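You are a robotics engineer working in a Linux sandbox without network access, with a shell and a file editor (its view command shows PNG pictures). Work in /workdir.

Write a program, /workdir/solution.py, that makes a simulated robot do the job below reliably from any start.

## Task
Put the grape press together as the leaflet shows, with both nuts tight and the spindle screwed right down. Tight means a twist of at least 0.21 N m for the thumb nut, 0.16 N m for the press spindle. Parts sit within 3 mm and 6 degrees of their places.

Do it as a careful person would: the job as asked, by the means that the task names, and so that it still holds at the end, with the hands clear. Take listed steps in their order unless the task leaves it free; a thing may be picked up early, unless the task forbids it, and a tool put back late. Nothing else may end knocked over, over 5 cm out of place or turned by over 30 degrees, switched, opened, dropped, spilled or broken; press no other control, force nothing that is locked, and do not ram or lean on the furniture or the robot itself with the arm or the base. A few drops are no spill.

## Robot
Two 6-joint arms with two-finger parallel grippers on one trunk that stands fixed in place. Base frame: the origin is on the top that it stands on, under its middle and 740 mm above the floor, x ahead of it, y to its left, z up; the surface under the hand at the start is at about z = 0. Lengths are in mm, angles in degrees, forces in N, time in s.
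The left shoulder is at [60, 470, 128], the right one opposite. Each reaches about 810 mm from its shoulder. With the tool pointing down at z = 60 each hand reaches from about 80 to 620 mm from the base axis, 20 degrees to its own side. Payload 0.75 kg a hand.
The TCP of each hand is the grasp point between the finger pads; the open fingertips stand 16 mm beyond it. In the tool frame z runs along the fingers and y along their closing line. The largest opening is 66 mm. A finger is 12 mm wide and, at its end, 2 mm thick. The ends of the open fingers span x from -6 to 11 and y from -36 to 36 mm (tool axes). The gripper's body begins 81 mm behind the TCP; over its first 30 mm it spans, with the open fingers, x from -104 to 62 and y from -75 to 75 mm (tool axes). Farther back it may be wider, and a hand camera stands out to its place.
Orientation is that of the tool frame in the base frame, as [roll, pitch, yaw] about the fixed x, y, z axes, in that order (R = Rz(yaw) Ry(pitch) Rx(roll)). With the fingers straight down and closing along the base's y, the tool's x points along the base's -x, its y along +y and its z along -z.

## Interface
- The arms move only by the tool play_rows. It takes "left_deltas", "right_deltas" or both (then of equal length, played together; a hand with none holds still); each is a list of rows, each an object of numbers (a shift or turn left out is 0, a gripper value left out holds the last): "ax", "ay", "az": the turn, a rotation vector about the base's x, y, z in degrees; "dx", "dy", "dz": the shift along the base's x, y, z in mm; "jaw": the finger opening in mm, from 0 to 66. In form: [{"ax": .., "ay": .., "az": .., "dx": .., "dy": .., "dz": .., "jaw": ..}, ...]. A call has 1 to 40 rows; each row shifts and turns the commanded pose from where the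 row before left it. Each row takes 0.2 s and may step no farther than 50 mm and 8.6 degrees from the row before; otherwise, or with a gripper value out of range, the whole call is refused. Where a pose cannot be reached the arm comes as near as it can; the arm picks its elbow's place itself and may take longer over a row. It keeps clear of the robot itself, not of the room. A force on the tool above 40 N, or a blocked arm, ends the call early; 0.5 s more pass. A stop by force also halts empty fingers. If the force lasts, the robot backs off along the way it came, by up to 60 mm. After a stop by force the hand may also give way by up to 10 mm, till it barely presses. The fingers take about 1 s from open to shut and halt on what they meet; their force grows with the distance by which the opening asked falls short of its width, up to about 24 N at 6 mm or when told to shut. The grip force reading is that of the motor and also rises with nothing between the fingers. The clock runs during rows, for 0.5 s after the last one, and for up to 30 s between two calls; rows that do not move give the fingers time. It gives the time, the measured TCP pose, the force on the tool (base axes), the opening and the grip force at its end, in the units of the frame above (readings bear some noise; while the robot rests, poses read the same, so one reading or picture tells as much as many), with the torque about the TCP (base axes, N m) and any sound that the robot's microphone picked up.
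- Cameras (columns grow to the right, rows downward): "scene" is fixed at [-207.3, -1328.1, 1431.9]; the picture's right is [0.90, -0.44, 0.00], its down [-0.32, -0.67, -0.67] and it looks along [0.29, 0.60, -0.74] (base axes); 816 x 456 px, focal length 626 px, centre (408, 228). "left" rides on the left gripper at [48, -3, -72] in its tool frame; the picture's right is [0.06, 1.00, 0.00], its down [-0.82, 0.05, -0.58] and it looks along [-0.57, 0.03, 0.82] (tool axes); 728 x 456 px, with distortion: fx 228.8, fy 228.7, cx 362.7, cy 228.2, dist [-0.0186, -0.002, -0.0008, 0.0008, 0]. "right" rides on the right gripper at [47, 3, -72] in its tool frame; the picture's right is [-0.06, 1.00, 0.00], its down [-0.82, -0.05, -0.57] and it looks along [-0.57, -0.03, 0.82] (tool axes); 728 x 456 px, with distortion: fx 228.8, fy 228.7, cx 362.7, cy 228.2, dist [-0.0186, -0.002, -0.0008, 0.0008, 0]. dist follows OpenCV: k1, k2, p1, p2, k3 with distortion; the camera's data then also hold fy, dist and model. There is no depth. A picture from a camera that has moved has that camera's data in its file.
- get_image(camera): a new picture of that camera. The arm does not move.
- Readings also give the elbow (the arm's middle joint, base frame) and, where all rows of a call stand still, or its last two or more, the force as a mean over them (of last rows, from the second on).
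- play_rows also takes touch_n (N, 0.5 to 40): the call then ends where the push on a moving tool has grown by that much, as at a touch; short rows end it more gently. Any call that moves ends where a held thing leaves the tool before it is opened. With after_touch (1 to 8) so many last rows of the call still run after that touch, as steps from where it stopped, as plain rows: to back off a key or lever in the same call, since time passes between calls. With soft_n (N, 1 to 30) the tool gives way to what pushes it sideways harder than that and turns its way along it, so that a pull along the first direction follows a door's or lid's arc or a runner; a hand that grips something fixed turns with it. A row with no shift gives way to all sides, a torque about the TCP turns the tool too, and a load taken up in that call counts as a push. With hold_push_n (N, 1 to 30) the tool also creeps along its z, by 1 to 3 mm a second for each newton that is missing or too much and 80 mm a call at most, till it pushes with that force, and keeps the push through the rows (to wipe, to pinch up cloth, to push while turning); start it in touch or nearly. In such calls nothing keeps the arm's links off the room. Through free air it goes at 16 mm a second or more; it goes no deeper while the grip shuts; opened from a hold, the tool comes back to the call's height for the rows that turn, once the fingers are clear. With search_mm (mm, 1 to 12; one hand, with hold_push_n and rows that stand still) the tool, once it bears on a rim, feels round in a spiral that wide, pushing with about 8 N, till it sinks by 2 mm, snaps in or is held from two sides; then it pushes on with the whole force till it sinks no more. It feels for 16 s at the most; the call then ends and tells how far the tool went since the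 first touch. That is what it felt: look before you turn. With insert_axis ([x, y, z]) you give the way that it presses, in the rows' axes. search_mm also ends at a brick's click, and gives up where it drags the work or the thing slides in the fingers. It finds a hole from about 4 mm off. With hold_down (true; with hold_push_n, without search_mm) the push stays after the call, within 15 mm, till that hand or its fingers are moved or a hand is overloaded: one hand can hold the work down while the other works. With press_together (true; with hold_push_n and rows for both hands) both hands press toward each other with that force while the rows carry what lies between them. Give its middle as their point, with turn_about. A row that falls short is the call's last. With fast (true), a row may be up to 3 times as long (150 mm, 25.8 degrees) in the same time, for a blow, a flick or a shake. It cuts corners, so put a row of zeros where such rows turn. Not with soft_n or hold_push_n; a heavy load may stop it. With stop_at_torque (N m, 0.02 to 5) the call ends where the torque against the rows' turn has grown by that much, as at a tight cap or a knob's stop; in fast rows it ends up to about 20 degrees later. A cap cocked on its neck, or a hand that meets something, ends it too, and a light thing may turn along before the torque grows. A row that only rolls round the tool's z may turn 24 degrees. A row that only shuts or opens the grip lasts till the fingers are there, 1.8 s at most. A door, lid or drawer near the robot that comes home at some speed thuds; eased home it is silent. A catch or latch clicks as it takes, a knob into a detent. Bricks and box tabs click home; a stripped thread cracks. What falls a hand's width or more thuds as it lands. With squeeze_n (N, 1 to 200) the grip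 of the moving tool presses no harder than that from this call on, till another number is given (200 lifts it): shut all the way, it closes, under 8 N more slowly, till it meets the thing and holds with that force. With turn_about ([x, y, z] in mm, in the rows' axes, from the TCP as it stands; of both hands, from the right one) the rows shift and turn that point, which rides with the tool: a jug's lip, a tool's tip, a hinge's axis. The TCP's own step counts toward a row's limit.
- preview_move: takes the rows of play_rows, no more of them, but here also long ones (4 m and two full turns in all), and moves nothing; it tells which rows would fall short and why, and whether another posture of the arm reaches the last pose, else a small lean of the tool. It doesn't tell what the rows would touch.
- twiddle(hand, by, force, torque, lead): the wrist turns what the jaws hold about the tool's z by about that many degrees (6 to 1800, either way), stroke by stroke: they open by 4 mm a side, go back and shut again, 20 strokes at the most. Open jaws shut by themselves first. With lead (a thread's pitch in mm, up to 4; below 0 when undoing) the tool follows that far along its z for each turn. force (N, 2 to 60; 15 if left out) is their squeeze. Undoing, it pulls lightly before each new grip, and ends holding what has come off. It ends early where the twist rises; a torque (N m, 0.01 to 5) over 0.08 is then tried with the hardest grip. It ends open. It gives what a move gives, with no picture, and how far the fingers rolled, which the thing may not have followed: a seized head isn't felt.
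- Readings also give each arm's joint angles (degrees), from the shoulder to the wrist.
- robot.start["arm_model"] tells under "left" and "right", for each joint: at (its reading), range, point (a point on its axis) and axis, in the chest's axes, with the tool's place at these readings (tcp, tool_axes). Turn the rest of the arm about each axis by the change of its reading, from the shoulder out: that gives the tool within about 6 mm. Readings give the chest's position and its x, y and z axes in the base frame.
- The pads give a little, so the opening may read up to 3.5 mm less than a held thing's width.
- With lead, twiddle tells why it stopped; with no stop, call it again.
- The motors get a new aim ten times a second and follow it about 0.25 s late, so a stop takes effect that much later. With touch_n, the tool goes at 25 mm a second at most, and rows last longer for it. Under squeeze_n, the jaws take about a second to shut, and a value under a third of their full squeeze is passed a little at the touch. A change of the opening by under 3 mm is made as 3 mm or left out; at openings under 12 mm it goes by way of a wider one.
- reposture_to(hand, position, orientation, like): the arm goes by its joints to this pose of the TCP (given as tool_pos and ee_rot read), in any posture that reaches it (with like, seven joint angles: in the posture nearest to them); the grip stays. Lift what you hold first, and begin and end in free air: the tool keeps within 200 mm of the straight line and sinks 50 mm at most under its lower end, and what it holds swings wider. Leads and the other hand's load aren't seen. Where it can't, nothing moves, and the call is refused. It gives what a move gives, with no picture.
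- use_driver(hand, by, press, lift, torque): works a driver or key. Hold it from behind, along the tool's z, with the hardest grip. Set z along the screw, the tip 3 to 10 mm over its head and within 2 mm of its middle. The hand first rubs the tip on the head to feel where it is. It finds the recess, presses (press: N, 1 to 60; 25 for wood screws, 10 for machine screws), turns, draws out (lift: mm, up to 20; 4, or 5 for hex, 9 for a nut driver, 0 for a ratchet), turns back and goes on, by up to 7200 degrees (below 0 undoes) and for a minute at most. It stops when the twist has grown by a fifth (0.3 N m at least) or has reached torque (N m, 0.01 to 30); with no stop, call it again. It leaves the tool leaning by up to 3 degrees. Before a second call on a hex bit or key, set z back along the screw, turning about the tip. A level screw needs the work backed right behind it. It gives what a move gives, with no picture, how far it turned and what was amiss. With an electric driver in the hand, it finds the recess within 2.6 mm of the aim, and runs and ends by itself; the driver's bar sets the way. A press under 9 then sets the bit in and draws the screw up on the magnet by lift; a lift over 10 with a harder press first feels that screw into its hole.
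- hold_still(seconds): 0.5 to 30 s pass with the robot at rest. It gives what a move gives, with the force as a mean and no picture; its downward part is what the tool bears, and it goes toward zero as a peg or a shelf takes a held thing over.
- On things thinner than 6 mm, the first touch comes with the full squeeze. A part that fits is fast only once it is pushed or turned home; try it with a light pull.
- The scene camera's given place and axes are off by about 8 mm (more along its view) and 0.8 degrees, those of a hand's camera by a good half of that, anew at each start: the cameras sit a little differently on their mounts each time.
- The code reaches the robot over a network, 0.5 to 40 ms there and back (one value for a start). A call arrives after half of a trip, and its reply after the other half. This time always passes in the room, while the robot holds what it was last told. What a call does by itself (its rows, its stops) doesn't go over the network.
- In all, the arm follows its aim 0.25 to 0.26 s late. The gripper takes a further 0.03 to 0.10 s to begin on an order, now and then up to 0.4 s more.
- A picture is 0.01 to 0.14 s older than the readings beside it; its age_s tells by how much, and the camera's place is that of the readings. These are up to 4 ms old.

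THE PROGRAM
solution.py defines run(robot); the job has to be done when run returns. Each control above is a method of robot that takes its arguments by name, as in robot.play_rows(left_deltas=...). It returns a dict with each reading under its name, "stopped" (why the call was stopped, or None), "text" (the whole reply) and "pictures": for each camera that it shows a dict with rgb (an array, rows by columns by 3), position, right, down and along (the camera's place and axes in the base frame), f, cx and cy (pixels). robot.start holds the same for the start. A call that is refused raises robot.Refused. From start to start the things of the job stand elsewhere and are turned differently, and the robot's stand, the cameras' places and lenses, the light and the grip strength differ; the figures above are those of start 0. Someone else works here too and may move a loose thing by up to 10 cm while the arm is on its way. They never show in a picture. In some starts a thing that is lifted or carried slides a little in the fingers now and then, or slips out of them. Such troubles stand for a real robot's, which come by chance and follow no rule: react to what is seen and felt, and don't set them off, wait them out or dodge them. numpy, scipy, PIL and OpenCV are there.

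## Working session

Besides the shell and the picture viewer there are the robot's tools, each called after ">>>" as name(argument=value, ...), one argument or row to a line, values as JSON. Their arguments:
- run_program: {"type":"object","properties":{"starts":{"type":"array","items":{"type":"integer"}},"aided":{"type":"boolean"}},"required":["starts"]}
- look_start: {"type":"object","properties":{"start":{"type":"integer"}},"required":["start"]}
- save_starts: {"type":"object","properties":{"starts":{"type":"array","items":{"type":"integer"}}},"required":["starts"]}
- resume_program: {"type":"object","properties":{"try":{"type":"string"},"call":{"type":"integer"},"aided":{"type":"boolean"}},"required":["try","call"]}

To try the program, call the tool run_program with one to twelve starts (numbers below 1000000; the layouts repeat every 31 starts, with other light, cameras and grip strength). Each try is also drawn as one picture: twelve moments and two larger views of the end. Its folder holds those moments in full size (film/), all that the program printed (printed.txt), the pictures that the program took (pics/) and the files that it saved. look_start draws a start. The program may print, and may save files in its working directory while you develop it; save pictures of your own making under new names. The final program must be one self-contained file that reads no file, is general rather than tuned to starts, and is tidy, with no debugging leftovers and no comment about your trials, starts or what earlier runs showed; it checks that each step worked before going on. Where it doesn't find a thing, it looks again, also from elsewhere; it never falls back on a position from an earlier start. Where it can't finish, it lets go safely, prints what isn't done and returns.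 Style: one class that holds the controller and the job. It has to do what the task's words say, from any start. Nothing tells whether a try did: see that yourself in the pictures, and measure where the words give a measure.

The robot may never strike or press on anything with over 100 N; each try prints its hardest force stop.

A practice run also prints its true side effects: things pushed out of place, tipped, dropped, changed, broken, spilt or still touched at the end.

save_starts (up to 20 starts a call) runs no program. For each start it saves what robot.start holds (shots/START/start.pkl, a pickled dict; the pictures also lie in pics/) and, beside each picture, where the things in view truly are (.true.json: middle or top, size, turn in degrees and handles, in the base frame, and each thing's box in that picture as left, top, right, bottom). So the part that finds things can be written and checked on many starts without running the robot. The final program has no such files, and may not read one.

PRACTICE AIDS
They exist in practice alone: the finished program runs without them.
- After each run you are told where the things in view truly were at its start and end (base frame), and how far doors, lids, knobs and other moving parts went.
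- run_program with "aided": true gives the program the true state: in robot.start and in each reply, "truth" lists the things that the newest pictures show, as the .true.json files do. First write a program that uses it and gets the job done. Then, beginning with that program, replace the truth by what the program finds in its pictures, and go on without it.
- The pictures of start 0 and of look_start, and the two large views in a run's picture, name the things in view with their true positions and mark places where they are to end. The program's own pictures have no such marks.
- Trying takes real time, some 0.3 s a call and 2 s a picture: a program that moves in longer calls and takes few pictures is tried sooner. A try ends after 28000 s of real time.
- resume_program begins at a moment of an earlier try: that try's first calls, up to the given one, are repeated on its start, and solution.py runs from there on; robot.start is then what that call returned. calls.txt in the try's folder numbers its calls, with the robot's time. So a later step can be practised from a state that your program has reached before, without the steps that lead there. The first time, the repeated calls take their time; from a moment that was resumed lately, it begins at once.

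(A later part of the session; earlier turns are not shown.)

```bash
cd /workdir/src; ls -la; wc -l *.py; cat build.sh
```

```text
total 196
drwxr-xr-x  2 agent agent  4096 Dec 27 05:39 .
drwxr-xr-x 10 agent agent  4096 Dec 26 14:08 ..
-rw-r--r--  1 agent agent  7527 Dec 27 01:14 a_geo.py
-rw-r--r--  1 agent agent  4895 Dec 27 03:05 b_shape.py
-rwxr-xr-x  1 agent agent   444 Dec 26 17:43 build.sh
-rw-r--r--  1 agent agent  6153 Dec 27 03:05 c_parts.py
-rw-r--r--  1 agent agent 17513 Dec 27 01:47 d_see.py
-rw-r--r--  1 agent agent  7656 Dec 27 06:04 e_hand.py
-rw-r--r--  1 agent agent 12110 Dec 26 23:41 f_move.py
-rw-r--r--  1 agent agent   373 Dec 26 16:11 fix1024.txt
-rw-r--r--  1 agent agent 12733 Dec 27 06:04 g_look.py
-rw-r--r--  1 agent agent 25706 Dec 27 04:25 h_handle.py
-rw-r--r--  1 agent agent  8819 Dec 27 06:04 i_screw.py
-rw-r--r--  1 agent agent 14994 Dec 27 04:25 j_job.py
-rw-r--r--  1 agent agent   164 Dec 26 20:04 s0.py
-rw-r--r--  1 agent agent   260 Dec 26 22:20 s1.py
-rw-r--r--  1 agent agent   211 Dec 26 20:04 s2.py
-rw-r--r--  1 agent agent  1263 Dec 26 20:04 s3.py
-rw-r--r--  1 agent agent   732 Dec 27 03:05 s4.py
-rw-r--r--  1 agent agent   580 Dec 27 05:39 s5.py
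-rw-r--r--  1 agent agent  8247 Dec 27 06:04 x_dev.py
-rw-r--r--  1 agent agent   802 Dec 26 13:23 x_prev.py
-rw-r--r--  1 agent agent  3758 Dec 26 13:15 x_survey.py
   179 a_geo.py
   115 b_shape.py
   107 c_parts.py
   308 d_see.py
   137 e_hand.py
   227 f_move.py
   216 g_look.py
   450 h_handle.py
   156 i_screw.py
   284 j_job.py
     5 s0.py
     7 s1.py
     6 s2.py
    22 s3.py
    14 s4.py
    15 s5.py
   111 x_dev.py
    14 x_prev.py
    65 x_survey.py
  2438 total
#!/bin/bash
# build.sh script.py [run_dir call]  -> development solution.py
cd /workdir/src
cat [a-j]_*.py x_dev.py > ../solution.py
if [ -n "$2" ]; then python -c "
import zlib,base64;print('RESUME=$3;STATE=',repr(base64.b64encode(zlib.compress(open('/workdir/runs/$2/state$3.pkl','rb').read())).decode()))" >> ../solution.py; else echo "RESUME=0;STATE=None" >> ../solution.py; fi
cat $1 >> ../solution.py; python -m py_compile ../solution.py
```

```bash
cd /workdir/src; cat j_job.py
```

```text
    # ------------------------------------------------------------ the job

    def stock_rack(self, rack):
        """Sees which of the rack's staves still stand in it; the others are lost."""
        view = self.view(self.look_at(self.nearest_arm(rack.pose), carry(rack.pose, (0, 0, 60)), 270))
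        self.observe(view, rack)
        for stave in self.named("stave"):
            if stave.base is rack and not self.behold_member(view, stave, stave.pose):
                stave.base, stave.firm, stave.lost = None, False, True

    def search(self, thing):
        """Finds a thing again that was moved or has fallen."""
        if thing is self.pan:
            return self.find_pan_again()
        if thing.base is not None and thing.base is not self.pan and not thing.lost:
            return self.search(thing.base)
        members = [member for member in self.things if member.base is thing]
        looks = [at_rest(self.whole(thing)[1], np.eye(4), 360, RACK.patch)] if members else looks_of(thing.shape)
        arm, thing.lost = self.nearest_arm(thing.pose), True
        shots = []
        for swing in (0, 65, -65):
            with suppress(Setback):
                shots.append(self.look_at(arm, (*thing.pose[:2, 3], 20), 330, swing=swing, lean=10))
        own, pose = self.find(arm, looks, [shots], [thing] + members)
        if own is None and shots and not members:
            own, pose = self.find_stray(thing, shots)
        if own is None:
            own, pose = self.find(arm, looks, self.surveys(arm), [thing] + members)
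        if own is None:
            raise Setback(f"the {thing.name} was not found")
        turn = min(symmetries(thing.shape), key=lambda turn: length(twist(inverse(thing.pose) @ pose @ own.rest @ turn)[3:]))
        self.relocate(thing, pose @ own.rest @ turn)
        thing.base, thing.rest, thing.lost = None, own.rest @ turn, False
        if members:
            self.stock_rack(thing)

    def rise(self, arm):
        """Takes the hand out of a tight spot."""
        if self.clearance(arm, arm.joints, self.obstacles(arm)) < 12:
            self.relax(arm)
            tool = self.tool(arm)
            for way in (50, 35, 20):
                if (joints := self.posture(arm, shift(z=way) @ tool if arm.held else tool @ shift(z=-way), 8)) is not None:
                    self.glide(arm, joints, 8)
                    break

    def set_aside(self, arm):
        """Puts down what the hand holds; from a little above the table, if it has slid in the fingers."""
        thing, options, solids = arm.held, [], self.obstacles(arm)
        thing.pose = self.tool(arm) @ arm.grip
        places = self.resting_places(thing, [arm.side])
        for first, lift in product(range(0, len(places), 15), (0, 5, 11)):
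            for place in places[first:first + 15]:
                place = target(place.base, shift(z=lift * (place.base is None)) @ place.seat, place.depth)
                rise = self.headroom(thing, seat_of(place), place.depth)
                for turn in symmetries(thing.shape):
                    effort = self.effort(arm, seat_of(place) @ inverse(arm.grip @ turn), arm.width, place.depth, rise, solids)
                    options += [(effort + len(options) / 50, place, turn)] * bool(effort < np.inf)
            if options:
                _, place, turn = min(options, key=lambda option: option[0])
                arm.grip, arm.first_grip = arm.grip @ turn, arm.first_grip @ turn
                return self.put(arm, place)
        raise Setback(f"there is no place to put the {thing.name} down")

    def recover(self):
        """After a setback: frees the hands and finds what is lost."""
        for arm in self.arms.values():
            arm.watching = False
            if arm.held and not self.holds(arm):
                arm.held.pose, arm.held.lost, arm.held = self.tool(arm) @ arm.grip, True, None
            self.rise(arm)
        for arm in self.arms.values():
            if arm.held:
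                self.set_aside(arm)
        for thing in self.things:
            if thing.lost:
                self.search(thing)

    def get_bearings(self):
        """Clears the hands from the middle, takes pictures of the table, and calibrates the arms on the pan."""
        for arm in self.arms.values():
            self.take_aim(arm)
            self.play(arm, np.linspace(arm.joints, arm.joints + (0, -7, 0, 0, 4, 0), 4)[1:])
        for arm in self.arms.values():
            arm.shots = self.survey(arm, 330)
        self.calibrate()
        leaflets = self.candidates([shot for arm in self.arms.values() for shot in arm.shots[2:]], LEAFLET, self.solids(), 20)
        self.wall = max(self.wall, left_edge(map(self.view, self.arms["left"].shots)) + 30)
        self.unknown[0] = box((100, 800), (-700, 700), (0, 100))
        if leaflets and leaflets[0].match > 0.6:
            self.add("leaflet", LEAFLET, leaflets[0].pose)
            del self.unknown[1]

    def take_stock(self):
        """Finds the next of the things on the table. The block is only in the way, and need not be found."""
        side, name, own = self.wanted[0]
        arm = self.arms[side]
        outlooks = chain((arm.shots, self.other(arm).shots), self.surveys(arm))
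        look, pose = self.find(arm, [FULL_RACK] if own is RACK else looks_of(own), outlooks)
        if look is not None:
            thing = self.add(name, own, pose @ look.rest)
            thing.rest, self.wall = look.rest, max(self.wall, carry(pose, look.edges[:, :3])[:, 1].max() + 45)
            for slot in SLOTS if own is RACK else ():
                self.add("stave", STAVE, pose @ slot, thing)
        elif own is not BLOCK:
            raise Setback(f"the {name} was not found")
        del self.wanted[0]
        if not self.wanted:
            del self.unknown[0]

    def named(self, name):
        return [thing for thing in self.things if thing.name == name]

    def find_pan_again(self):
        """Looks for the pan, with all that is fitted to it, round where it was. Its ring looks alike after a twelfth of a turn."""
        def best_of(places):
            results = [NO_FIT]
            for place in places:
                self.relocate(self.pan, place)
                results.append(self.behold(view, self.pan, 5) or NO_FIT)
            self.relocate(self.pan, old)
            return max(results, key=merit)

        old, views = level(self.pan.pose), []
        loose = joined([(thing.shape, thing.pose) for thing in self.things if self.pan is not thing and self.pan is not thing.base])
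        for swing in (0, 60, -60):
            view = self.view(self.look_at(self.nearest_arm(old), carry(old, (0, 0, 60)), 360, swing=swing, lean=10))
            view.distances, views = edge_distances(view, loose), views + [view]
            edges = self.random.choice(visible_edges(self.whole(self.pan)[1], carry(inverse(old), view.eye)), 80)
            poses = old @ about(2, 14 * self.random.normal(size=30000))
            poses[:, :2, 3] += self.random.normal(size=(30000, 2)) * self.random.uniform(5, 80, (30000, 1))
            if merit(result := best_of([old] + climb(views, edges, poses, self.random, (1, 1, 0.3, 0, 0, 0.7)))) > 0.38:
                self.relocate(self.pan, max(result, best_of([result.pose @ about(2, turn) for turn in (-30, 30)]), key=merit).pose)
                self.pan.lost = False
                return
        raise Setback("the pan was not seen again")

    def bring(self, thing, options):
        """Picks the thing up for one of these places, by way of stopovers if need be; gives the plan."""
        for _ in range(3):
            if (plan := self.plan(thing, options)) is None:
                break
            self.pick(plan)
            if plan.place.base is self.pan:
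                return plan
            self.put(plan.arm, plan.place)
        raise Setback(f"no grasp takes the {thing.name} to its place")

    def make_sure(self, arm, thing, tool, slack):
        """Makes sure that a part is on the pan where it is thought to be: from behind the tool, in doubt from other sides."""
        seat = inverse(self.pan.pose) @ thing.pose

        def sits():
            off = inverse(self.pan.pose @ seat) @ thing.pose
            return seen and length(off[:3, 3]) < slack and tilt(off) < slack + 1

        seen = self.inspect(arm, thing, tool)
        for looker, swing in ((arm, 50), (self.other(arm), 0), (arm, -50)):
            if sits():
                break
            with suppress(Setback):
                if looker is not arm:
                    self.find_pan_again()
                view = self.view(self.look_at(looker, carry(self.pan.pose @ seat, (0, 0, 50)), 230, swing=swing, lean=25))
                seen |= bool(self.observe(view, self.pan, 8, 10)) and self.behold_member(view, thing, self.pan.pose @ seat)
        if not sits():
            thing.base, thing.lost = None, True
            raise Setback(f"the {thing.name} does not sit in its place")
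        thing.pose = self.pan.pose @ seat

    def finish(self, plan, slack=3.5):
        """Puts the held part in its place on the pan."""
        self.put(plan.arm, plan.place)
        self.make_sure(plan.arm, plan.thing, self.tool(plan.arm), slack)
        plan.thing.firm = plan.thing.shape.thread is None

    def fit_part(self, name, seat, depth):
        self.finish(self.bring(self.named(name)[0], [target(self.pan, seat, depth)]))

    def urgency(self, plan):
        """How much sooner than others a pocket should be filled: it may be hard now, or get so once the others are full."""
        crowd = [solid for seat in POCKETS if seat is not plan.place.seat for solid in placed(self.pan.pose @ seat, STAVE.solids)]
        later = min((cost for cost, *_ in self.efforts(plan.thing, [plan.place], plan.picks, crowd).values()), default=20)
        return (2 * max(plan.placing, later) + 6 * (abs(plan.place.seat[1, 3]) < 1)
                + apart(seat_of(plan.place), SHOULDER[plan.arm.side]) / 60 - 1.5 * plan.arm.parked)

    def next_stave(self):
        """The plan for the stave that had best go in next: a stray one, else that for the hardest pocket."""
        racked = [stave for stave in self.unfitted("stave") if stave.base is not None and stave.base is not self.pan]
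        for stave in (stave for stave in self.unfitted("stave") if all(stave is not other for other in racked)):
            if plan := self.plan(stave, self.vacant(stave, self.pockets())):
                return plan
        if not racked:
            return None
        tables = [self.efforts(racked[0], [pocket]) for pocket in self.vacant(racked[0], self.pockets())]
        plans = [[self.pair(stave, picks, places) for places in tables] for stave in racked for picks in [self.picks(stave)]]
        matches = zip(*linear_sum_assignment([[plan.cost if plan else 40 for plan in row] for row in plans]))
        if chosen := [plans[row][column] for row, column in matches if plans[row][column]]:
            return max(chosen, key=self.urgency)
        return next(filter(None, (self.stopover(stave, self.picks(stave), places) for stave in racked for places in tables)), None)

    def fit_stave(self, _):
        if (plan := self.next_stave()) is None:
            raise Setback("no grasp takes a stave to a pocket")
        self.pick(plan)
        if plan.place.base is self.pan:
            self.finish(plan)
        else:
            self.put(plan.arm, plan.place)

    def fit_screw(self, name, holes, top):
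        """Screws down the part that is on its thread; if none is, sets one on."""
        thing = max(self.unfitted(name), key=lambda thing: thing.base is self.pan)
        if thing.base is self.pan:
            return self.screw_down(thing)
        start, yaws = thing.shape.thread.start, range(0, thing.shape.period or 1, 15)
        options = [target(self.pan, shift(x, 0, start) @ about(2, yaw), top - start) for x, yaw in product(holes, yaws)]
        self.finish(self.bring(thing, self.vacant(thing, options)), 6)

    def unfitted(self, name):
        return [thing for thing in self.named(name) if not (thing.base is self.pan and thing.firm)]

    def persist(self, left, step, *details):
        """Repeats a step till nothing is left for it to do, and recovers from its setbacks."""
        in_vain, shaken = 0, False
        while (before := left()) or shaken:
            try:
                if shaken:
                    self.recover()
                shaken = False
                if before:
                    step(*details)
            except (Setback, self.robot.Refused) as setback:
                print(f"Setback: {setback}.")
                shaken = True
            in_vain = 0 if left() < before else in_vain + 1
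            if in_vain > MOST_TRIES:
                raise Setback("a step was tried too often")

    def steps(self):
        """The leaflet's steps: the parts' name, how they are fitted and where."""
        return (("drain board", self.fit_part, shift(z=FLOOR), RING_TOP - FLOOR),
                ("stave", self.fit_stave),
                ("hoop", self.fit_part, shift(z=HOOP_SEAT) @ about(2, 15), 14),
                ("pressing plate", self.fit_part, shift(z=PLATE_SEAT), HOOP_SEAT + 18 - PLATE_SEAT),
                ("beam", self.fit_part, shift(z=BEAM_SEAT), STUD_TOP - BEAM_SEAT),
                ("thumb nut", self.fit_screw, (-POST_RADIUS, POST_RADIUS), STUD_TOP),
                ("spindle", self.fit_screw, (0,), BEAM_SEAT + 28))

    def prepare(self):
        self.persist(lambda: self.pan is None, self.get_bearings)
        self.persist(lambda: len(self.wanted), self.take_stock)

    def assemble(self, steps):
        for name, step, *details in steps:
            self.persist(lambda: len(self.unfitted(name)), step, name, *details)

    def stand_down(self, arm):
        """Lets go of what the hand may still hold, on a free spot or else on what is below, and takes the hand clear."""
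        arm.watching = False
        with suppress(Setback, self.robot.Refused):
            self.rise(arm)
            if arm.held and self.holds(arm):
                self.set_aside(arm)
        with suppress(Setback, self.robot.Refused):
            if arm.held and self.holds(arm):
                self.sense(self.robot.play_rows(**{f"{arm.side}_deltas": [{"dz": -10}] * 40}, touch_n=18))
                arm.aim, arm.sure = arm.joints.copy(), False
                self.release(arm)
            arm.held = None
            self.park(arm)

    def do_job(self):
        try:
            self.prepare()
            self.assemble(self.steps())
        except (Setback, self.robot.Refused):
            print("Giving up.")
        finally:
            for arm in sorted(self.arms.values(), key=lambda arm: arm.parked):
                self.stand_down(arm)
            undone = [name for name, *_ in self.steps() if self.unfitted(name) or not self.named(name)]
            print(f"Not fitted: {', '.join(undone)}." if undone else "The press is put together.")
```

```bash
cd /workdir/src; cat a_geo.py b_shape.py c_parts.py
```

```text
"""Puts the grape press together with two arms, guided by the hand cameras.

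Lengths are in mm and angles in degrees. A pose is a 4x4 matrix, in the base frame unless said otherwise.
"""
from contextlib import suppress
from functools import cache
from itertools import chain, product
from types import SimpleNamespace as Record

import cv2
import numpy as np
from scipy.optimize import least_squares, linear_sum_assignment
from scipy.spatial.transform import Rotation


# ---------------------------------------------------------------- poses

def frame(place=(0, 0, 0), turn=(0, 0, 0)):
    pose = np.eye(4)
    pose[:3, :3] = cv2.Rodrigues(np.radians(np.array(turn, float)))[0]
    pose[:3, 3] = place
    return pose


def shift(x=0.0, y=0.0, z=0.0):
    return frame((x, y, z))


def about(axis, angle):
    """The turn about the x, y or z axis (0, 1, 2); an array of angles gives an array of poses."""
    pose = np.zeros(np.shape(angle) + (4, 4)) + np.eye(4)
    i, j = (axis + 1) % 3, (axis + 2) % 3
    pose[..., i, i] = pose[..., j, j] = np.cos(np.radians(angle))
    pose[..., j, i] = np.sin(np.radians(angle))
    pose[..., i, j] = -pose[..., j, i]
    return pose


def pointing(yaw, lean=0.0):
    """A tool that points down, its camera facing yaw and its fingers swung toward there by lean."""
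    return about(2, yaw) @ about(1, 180 - lean)


def inverse(pose):
    return np.linalg.inv(pose)


def carry(pose, points):
    return np.asarray(points, float) @ np.swapaxes(pose[..., :3, :3], -1, -2) + (
        pose[..., None, :3, 3] if np.ndim(points) > 1 else pose[..., :3, 3])


def twist(pose):
    """A pose as its shift and its rotation vector."""
    return np.concatenate([pose[..., :3, 3], Rotation.from_matrix(pose[..., :3, :3]).as_rotvec(degrees=True)], -1)


def between(a, b, share):
    turn = frame(turn=share * twist(inverse(a) @ b)[3:])
    return shift(*(share * (b[:3, 3] - a[:3, 3]))) @ a @ turn


def level(pose):
    """The pose set down flat on the table."""
    return shift(*pose[:2, 3]) @ about(2, heading(pose[:, 0]))


def heading(vector):
    return np.degrees(np.arctan2(vector[1], vector[0]))


def tilt(pose):
    return np.degrees(np.arccos(np.clip(pose[2, 2], -1, 1)))


def wrapped(angle, period=360):
    return (angle + period / 2) % period - period / 2


def length(vectors):
    return np.linalg.norm(vectors, axis=-1)


def apart(a, b):
    """The level distance between two poses."""
    return length(a[:2, 3] - b[:2, 3])


# ---------------------------------------------------------------- the arm
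# Joints: waist, shoulder, elbow, forearm roll, wrist pitch, wrist roll.

SHOULDER = {"left": shift(60, 470, 128), "right": shift(60, -470, 128)}
UPPER_ARM, FOREARM, HAND = shift(60, 0, 300), shift(300), shift(200) @ about(1, 90)
JOINT_LOW = {"left": np.array([-75, -95, 24, -120, 15, -168]), "right": np.array([-64, -95, 24, -120, 15, -168])}
JOINT_HIGH = {"left": np.array([64, 66, 165, 120, 121, 168]), "right": np.array([75, 66, 165, 120, 121, 168])}
JOINT_MIDDLE = np.array([0, 10, 70, 0, 90, 0])
# Friction and weight keep a joint off its aim. These are first guesses at the aim's lead while a joint turns back and on,
# and what each mm of reach adds to it, and a heavy part in the hand to that.
LEAD = np.array([[-0.13, -1.0, -0.7, -0.15, -0.3, -0.2], [0.13, -0.2, -0.1, 0.15, 0.15, 0.2]])
LEAD_PER_MM, LOAD_PER_MM = np.array([[[-0.0024], [0]], [[-0.0014], [-0.0007]]]) * (0, 1, 0, 0, 0, 0)
SMALLEST_TURN = np.array([0.04, 0.1, 0.06, 0.25, 0.3, 0.25])
# A calibration holds six joint offsets, six joint gains, the shoulder's shift and the camera's twist.
CALIBRATION_SPREAD = np.r_[1.5, 1.5, 1.5, 4, 2, 4, [0.006] * 6, 1.5, 1.5, 1.5, 4, 4, 10, 0.5, 0.5, 0.5]


def links(side, joints):
    """The poses of the elbow, the wrist and the tool."""
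    q = np.moveaxis(np.asarray(joints, float), -1, 0)
    elbow = SHOULDER[side] @ about(2, q[0]) @ about(1, q[1]) @ UPPER_ARM @ about(1, q[2] - 90)
    wrist = elbow @ about(0, q[3]) @ FOREARM @ about(1, q[4])
    return elbow, wrist, wrist @ about(0, q[5]) @ HAND


def solve(side, tool):
    """The joint angles of a tool pose; beyond reach they are those of the stretched arm."""
    wrist = inverse(SHOULDER[side]) @ tool @ inverse(HAND)
    x, y, z = wrist[:3, 3]
    out, upper, fore = np.hypot(x, y), length(UPPER_ARM[:3, 3]), FOREARM[0, 3]
    span = np.hypot(out, z)
    rise = np.arctan2(z, out) + np.arccos(np.clip((upper ** 2 + span ** 2 - fore ** 2) / (2 * upper * span), -1, 1))
    shoulder = heading(UPPER_ARM[[0, 2], 3]) - np.degrees(rise)
    pitch = -heading((out - upper * np.cos(rise), z - upper * np.sin(rise)))
    m = (about(2, heading((x, y))) @ about(1, pitch)).T @ wrist
    return np.array([heading((x, y)), shoulder, pitch - shoulder + 90, heading((-m[2, 0], m[1, 0])),
                     np.degrees(np.arccos(np.clip(m[0, 0], -1, 1))), heading((m[0, 2], m[0, 1]))])


def joint_room(side, joints):
    return np.minimum(joints - JOINT_LOW[side], JOINT_HIGH[side] - joints).min(-1)


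def joint_errors(joints, calibration):
    return calibration[:6] + calibration[6:12] * (joints - JOINT_MIDDLE)


def true_links(side, joints, calibration):
    return [shift(*calibration[12:15]) @ pose for pose in links(side, joints + joint_errors(joints, calibration))]


def rows_between(pose, goal):
    """Rows that lead from one commanded pose to another, rounded as the robot does it, and the pose they end in."""
    def step():
        return np.r_[goal[:3, 3] - pose[:3, 3], twist(goal @ inverse(pose))[3:]]

    rows = []
    for parts in range(int(max(length(step().reshape(2, 3)) / (49, 8.5))) + 1, 0, -1):
        row = np.r_[(step()[:3] / parts).round(1), (step()[3:] / parts).round(2)]
        pose = frame(pose[:3, 3] + row[:3], row[3:]) @ shift(*-pose[:3, 3]) @ pose
        rows.append(dict(zip(("dx", "dy", "dz", "ax", "ay", "az"), row.tolist())))
    return rows, pose


def calibrated(mounts, sightings):
    """The calibration of each arm and the pan's pose that best explain the sightings of the pan and the fingers.

    A sighting is a side, its joints (None for the fingers), the pose in the camera frame and its weights."""
    def unpack(values):
        return {"left": values[:21], "right": values[21:42]}, shift(*values[42:44]) @ about(2, values[44])

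    def misses(values):
        calibrations, pan = unpack(values)
        cameras = {side: mounts[side] @ frame(own[15:18], own[18:]) for side, own in calibrations.items()}
        errors = [values[:42] / np.tile(CALIBRATION_SPREAD, 2)]
        for (side, of_pan), (joints, seen, weights) in groups.items():
            pose = cameras[side] @ seen
            if of_pan:
                pose = inverse(pan) @ true_links(side, joints, calibrations[side])[2] @ pose
            error = (weights @ twist(inverse(pose))[..., None])[..., 0]
            errors.append((error / (1 + np.square(error).sum(1, keepdims=True) / 30) ** 0.35).ravel())
        return np.concatenate(errors)

    groups, start = {}, np.zeros(45)
    for side, joints, seen, weights in sightings:
        groups.setdefault((side, joints is not None), []).append((joints, seen, weights))
        if joints is not None:
            pan = links(side, joints)[2] @ mounts[side] @ seen
            start[42:] = *pan[:2, 3], heading(pan[:, 0])
    groups = {key: [np.array(column) for column in zip(*rows)] for key, rows in groups.items()}
    return unpack(least_squares(misses, start, x_scale=np.r_[np.tile(CALIBRATION_SPREAD, 2), 5, 5, 1], ftol=1e-5).x)


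# ---------------------------------------------------------------- solids
# A solid is (pose, half sizes, bore): a box where bore is None, else a drum or tube about its z.

def box(x, y, z, pose=np.eye(4)):
    """A box between the given pairs of coordinates."""
    span = np.array([x, y, z], float)
    return pose @ frame(span.mean(1)), np.ptp(span, axis=1) / 2, None


def drum(radius, z, pose=np.eye(4), bore=0.0):
    return box((-radius, radius), (-radius, radius), z, pose)[:2] + (bore,)


def placed(pose, solids):
    return [(pose @ own, half, bore) for own, half, bore in solids]


def gaps(points, solids, horizon=80.0):
    """Each point's distance from the nearest solid, up to the horizon; below zero inside one."""
    nearest = np.full(len(points), horizon)
    low, high = points.min(0) - horizon, points.max(0) + horizon
    for pose, half, bore in solids:
        extent = np.abs(pose[:3, :3]) @ half
        if (pose[:3, 3] + extent < low).any() or (pose[:3, 3] - extent > high).any():
            continue
        local = np.abs(pose[:3, :3].T @ (points - pose[:3, 3]).T)
        out = local - half[:, None]
        if bore is not None:
            radius = np.hypot(local[0], local[1])
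            out = np.stack([np.maximum(radius - half[0], bore - radius) if bore else radius - half[0], out[2]])
        nearest = np.minimum(nearest, np.sqrt((np.maximum(out, 0) ** 2).sum(0)) + np.minimum(out.max(0), 0))
    return nearest


def hidden(eye, points, solids):
    """Which points a solid hides from the eye."""
    distance = length(eye - points)
    rays = (eye - points) / distance[:, None]
    along, blocked = np.full(len(points), 1.0), np.zeros(len(points), bool)
    for _ in range(18):
        gap = gaps(points + np.minimum(along, distance)[:, None] * rays, solids)
        blocked |= gap < -0.05
        along += np.maximum(gap, 1 + 0.12 * along)
    return blocked


# ---------------------------------------------------------------- edges
# Edges are rows of a point and the unit tangent there.

def line(a, b, step=2.5):
    a, b = np.array(a, float), np.array(b, float)
    size = length(b - a)
    along = np.linspace(min(1.5 / size, 0.25), 1 - min(1.5 / size, 0.25), int(np.clip(size / step, 3, 30)))
    return np.c_[a + along[:, None] * (b - a), np.tile((b - a) / size, (len(along), 1))]


def circle(radius, z, x=0.0, y=0.0):
    angle = np.linspace(0, 2 * np.pi, int(np.clip(2.5 * radius, 12, 90)), endpoint=False)
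    cos, sin = np.cos(angle), np.sin(angle)
    return np.c_[x + radius * cos, y + radius * sin, 0 * cos + z, -sin, cos, 0 * cos]


def rectangle(x, y, z):
    corners = [(x, y, z), (-x, y, z), (-x, -y, z), (x, -y, z)]
    return np.vstack([line(corners[k - 1], corners[k]) for k in range(4)])


def uprights(x, y, z):
    return np.vstack([line((i * x, j * y, z[0]), (i * x, j * y, z[1])) for i, j in product((-1, 1), (-1, 1))])


def moved(pose, edges):
    return np.c_[carry(pose, edges[:, :3]), edges[:, 3:] @ pose[:3, :3].T]


def flanks(solid, eye):
    """The two straight outlines of a drum as the eye sees it."""
    pose, (radius, _, half), _ = solid
    x, y, _ = carry(inverse(pose), eye)
    spread = np.degrees(np.arccos(min(radius / np.hypot(x, y), 1)))
    side = line((radius, 0, -half), (radius, 0, half))
    return np.vstack([moved(pose @ about(2, heading((x, y)) + turn), side) for turn in (-spread, spread)])


def outline(centre, radius, eye):
    """A ball as the eye sees it."""
    x, y, z = eye - centre
    return moved(shift(*centre) @ about(2, heading((x, y))) @ about(1, heading((z, np.hypot(x, y)))), circle(radius, 0))


# ---------------------------------------------------------------- shapes

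def shape(solids, edges, drums=(), balls=(), period=0, patch=None):
    """A thing's solids and what shows of it: sharp edges, the flanks of drums and the outlines of balls.

    It looks the same after a turn by period about its z (0: by any). The patch is a tint, a height and the
    flat figure by which it is found on the table."""
    return Record(solids=list(solids), edges=np.vstack(edges), drums=list(drums), balls=list(balls), period=period,
                  patch=patch, rest=np.eye(4), thread=None)


def joined(members):
    """Several shapes, each given with its pose, as one."""
    return shape([solid for own, pose in members for solid in placed(pose, own.solids)],
                 [moved(pose, own.edges) for own, pose in members],
                 [solid for own, pose in members for solid in placed(pose, own.drums)],
                 [(carry(pose, centre), radius) for own, pose in members for centre, radius in own.balls])


def visible_edges(own, eye):
    edges = np.vstack([own.edges] + [flanks(solid, eye) for solid in own.drums]
                      + [outline(centre, radius, eye) for centre, radius in own.balls])
    return edges[~hidden(eye, edges[:, :3], own.solids)]


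# ---------------------------------------------------------------- the parts
# Each part's origin is the middle of its underside, as it stands in the press.

FLOOR, RING_TOP, POST_TOP, STUD_TOP, POCKET_RADIUS, POST_RADIUS = 24.0, 38.0, 156.0, 188.0, 70.45, 115.0
PLATE_SEAT, HOOP_SEAT, BEAM_SEAT, NUT_SEAT, SPINDLE_SEAT = 40.5, 100.0, 150.0, 168.0, 127.0
FLAT = (-20, 20)


def pan_shape():
    tangent = np.tan(np.radians(15))
    pocket = np.vstack([line((57.8, -57.8 * tangent, RING_TOP), (57.8, 57.8 * tangent, RING_TOP), 6),
                        line((82.15, -82.15 * tangent, RING_TOP), (82.15, 82.15 * tangent, RING_TOP), 8),
                        moved(shift(POCKET_RADIUS), rectangle(6.4, 14.3, RING_TOP))[::2]])
    rim = np.vstack([circle(95.3, RING_TOP), circle(100.4, RING_TOP)])
    edges = [moved(about(2, 30 * k), pocket) for k in range(12)]
    edges.append(rim[(np.abs(rim[:, 1]) > 18) & ((np.abs(rim[:, 0]) > 20) | (rim[:, 1] > 0))])
    solids = [drum(83.6, (0, RING_TOP), bore=58.3), drum(100.5, (0, RING_TOP), bore=95.3), drum(100, (0, FLOOR)),
              box((-17.4, 17.4), (-121, -100), (10, RING_TOP))]
    posts = []
    for side in (-1, 1):
        post = shift(side * POST_RADIUS)
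        edges += [line((side * 17.4, -101, RING_TOP), (side * 17.4, -121, RING_TOP)),
                  moved(post, rectangle(16, 15.7, RING_TOP - 1.8))]
        solids.append(box((-16, 16), (-15.6, 15.6), (0, RING_TOP - 1.9), post))
        posts += [drum(7.5, (RING_TOP, POST_TOP), post), drum(4, (POST_TOP, STUD_TOP), post)]
    patch = [drum(101, FLAT), box((-131, 131), (-15, 15), FLAT), box((-17, 17), (-121, 0), FLAT)]
    return shape(solids + posts, edges, posts, period=360, patch=("red", RING_TOP, patch))


def turned_shape(steps, tint, bore=None):
    """A stack of drums, each given by its radius and the height of its top."""
    tops = [0] + [top for _, top in steps]
    drums = [drum(radius, (tops[k], top)) for k, (radius, top) in enumerate(steps)]
    edges = [circle(radius, z) for k, (radius, top) in enumerate(steps) for z in (tops[k], top)]
    edges += [circle(bore, tops[-1])] if bore else []
    return shape(drums, edges, drums, patch=(tint, max(steps)[1], [drum(max(steps)[0], FLAT)]))


def brick_shape(x, y, height, period, tint, more=()):
    return shape([box((-x, x), (-y, y), (0, height))],
                 [rectangle(x, y, height), rectangle(x, y, 0), uprights(x, y, (0, height)), *more],
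                 period=period, patch=(tint, height, [box((-x, x), (-y, y), FLAT)]))


def beam_shape():
    beam = brick_shape(131.8, 15.8, 18, 180, "red", [circle(14, 28), circle(6.2, 28)]
                       + [circle(4.5, 18, side * POST_RADIUS) for side in (-1, 1)]
                       + [line((-70, y, z), (70, y, z)) for y, z in product((-15.8, 15.8), (0, 18))])
    beam.drums = [drum(14, (18, 28))]
    beam.solids += beam.drums
    return beam


def stud_shape():
    """A stud with the beam's end round it, in the pan's frame."""
    stud, faces = drum(4, (NUT_SEAT, STUD_TOP - 1), shift(POST_RADIUS)), (BEAM_SEAT, NUT_SEAT)
    edges = [line((85, y, z), (131.3, y, z), 2) for y, z in product((-15.3, 15.3), faces)]
    edges += [line((131.3, -15.3, z), (131.3, 15.3, z), 2) for z in faces] + 2 * [circle(3, STUD_TOP, POST_RADIUS)]
    return shape([box((0, 131.3), (-15.3, 15.3), faces), stud], edges, 2 * [stud])


def spindle_shape():
    bar = shift(z=BAR_HEIGHT) @ about(0, 90)
    drums = [drum(4.7, (1, 21)), drum(5.7, (23, 51)), drum(13.2, (51, 79.5)), drum(4.35, (-41, 41), bar)]
    knobs = [drum(5, (side * 43, side * 53), bar) for side in (-1, 1)]
    return shape(drums + knobs, 2 * [circle(13.2, 51), circle(13.2, 79.5), circle(3.4, 0)], drums,
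                 2 * [((0, side * 48, BAR_HEIGHT), 8) for side in (-1, 1)], 180)


def at_rest(own, rest, period, patch):
    """A shape as it lies on the table; rest is its pose there."""
    lying = joined([(own, rest)])
    lying.period, lying.patch, lying.rest = period, patch, rest
    return lying


BAR_HEIGHT = 70.0
PAN, BEAM, STUD, SPINDLE = pan_shape(), beam_shape(), stud_shape(), spindle_shape()
DRAIN = turned_shape([(56.5, 12), (8.4, 33.3)], "warm")
PLATE = turned_shape([(62.5, 12), (16.9, 82), (12, 85)], "warm")
NUT = turned_shape([(8, 4), (15, 14)], "warm", 4.1)
HOOP = shape([drum(84, (0, 18), bore=80), drum(84, (14, 18), bore=65.2)], [circle(84, 18), circle(65.2, 18), circle(84, 0)],
             period=30, patch=("dark", 18, [drum(84, FLAT, bore=65)]))
STAVE = shape([box((-14, 14), (-6, 6), (2.3, 87.7)), box((-12.55, 12.55), (-4.55, 4.55), (0, 90))],
              [rectangle(12.55, 4.55, 90), rectangle(14, 6, 87.7), rectangle(14, 6, 2.3), uprights(14, 6, (2.3, 87.7))],
              period=180)
RACK = brick_shape(72, 45, 25.5, 180, "warm")
SLOTS = [shift(x, y, 6) for x, y in product((-46, 0, 46), (-27, 27))]
POCKETS = [about(2, 30 * k) @ shift(POCKET_RADIUS, 0, FLOOR) @ about(2, 90) for k in range(12)]
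FULL_RACK = at_rest(joined([(RACK, np.eye(4))] + [(STAVE, slot) for slot in SLOTS]), np.eye(4), 180, RACK.patch)
BLOCK = brick_shape(29.7, 29.7, 59.5, 90, "warm", [circle(7.2, 59.5)])
SPINDLE_REST = shift(z=13.2) @ about(1, 90) @ shift(z=-BAR_HEIGHT)
LYING_SPINDLE = at_rest(SPINDLE, SPINDLE_REST, 360, ("dark", 13, [drum(7.5, FLAT, shift(0, y)) for y in (-48, 48)]))
LYING_STAVES = [at_rest(STAVE, shift(z=z) @ about(2, yaw) @ about(axis, 90) @ shift(z=-45), 180,
                        ("warm", 2 * z, [box((-45, 45), (-y, y), FLAT)])) for axis, yaw, y, z in ((0, 90, 14, 6), (1, 0, 6, 14))]
SHEET = shift(z=1) @ about(1, -60) @ shift(150.5)
LEAFLET = shape([box((-150, 150), (-211, 211), (-20, 0), SHEET)], [moved(SHEET, rectangle(150.5, 211.5, 0))], period=50,
                patch=("pale", 12, [box((7, 40), (-211, 211), FLAT)]))


def finger_shape(gap):
    """The outlines of the fingertips, in the tool frame."""
    outlines = (((-0.4, 0, 16), (9.1, 0, 16)), ((9.1, 2.3, 16), (14.6, 12, -9.1)), ((-0.4, 0, 16), (-17.2, 4.8, -28.5)))
    return shape([], [line(*(np.add(ends, (0, gap / 2 - 0.1, 0)) * (1, side, 1)), 1.5)
                      for ends in outlines for side in (-1, 1)])
```

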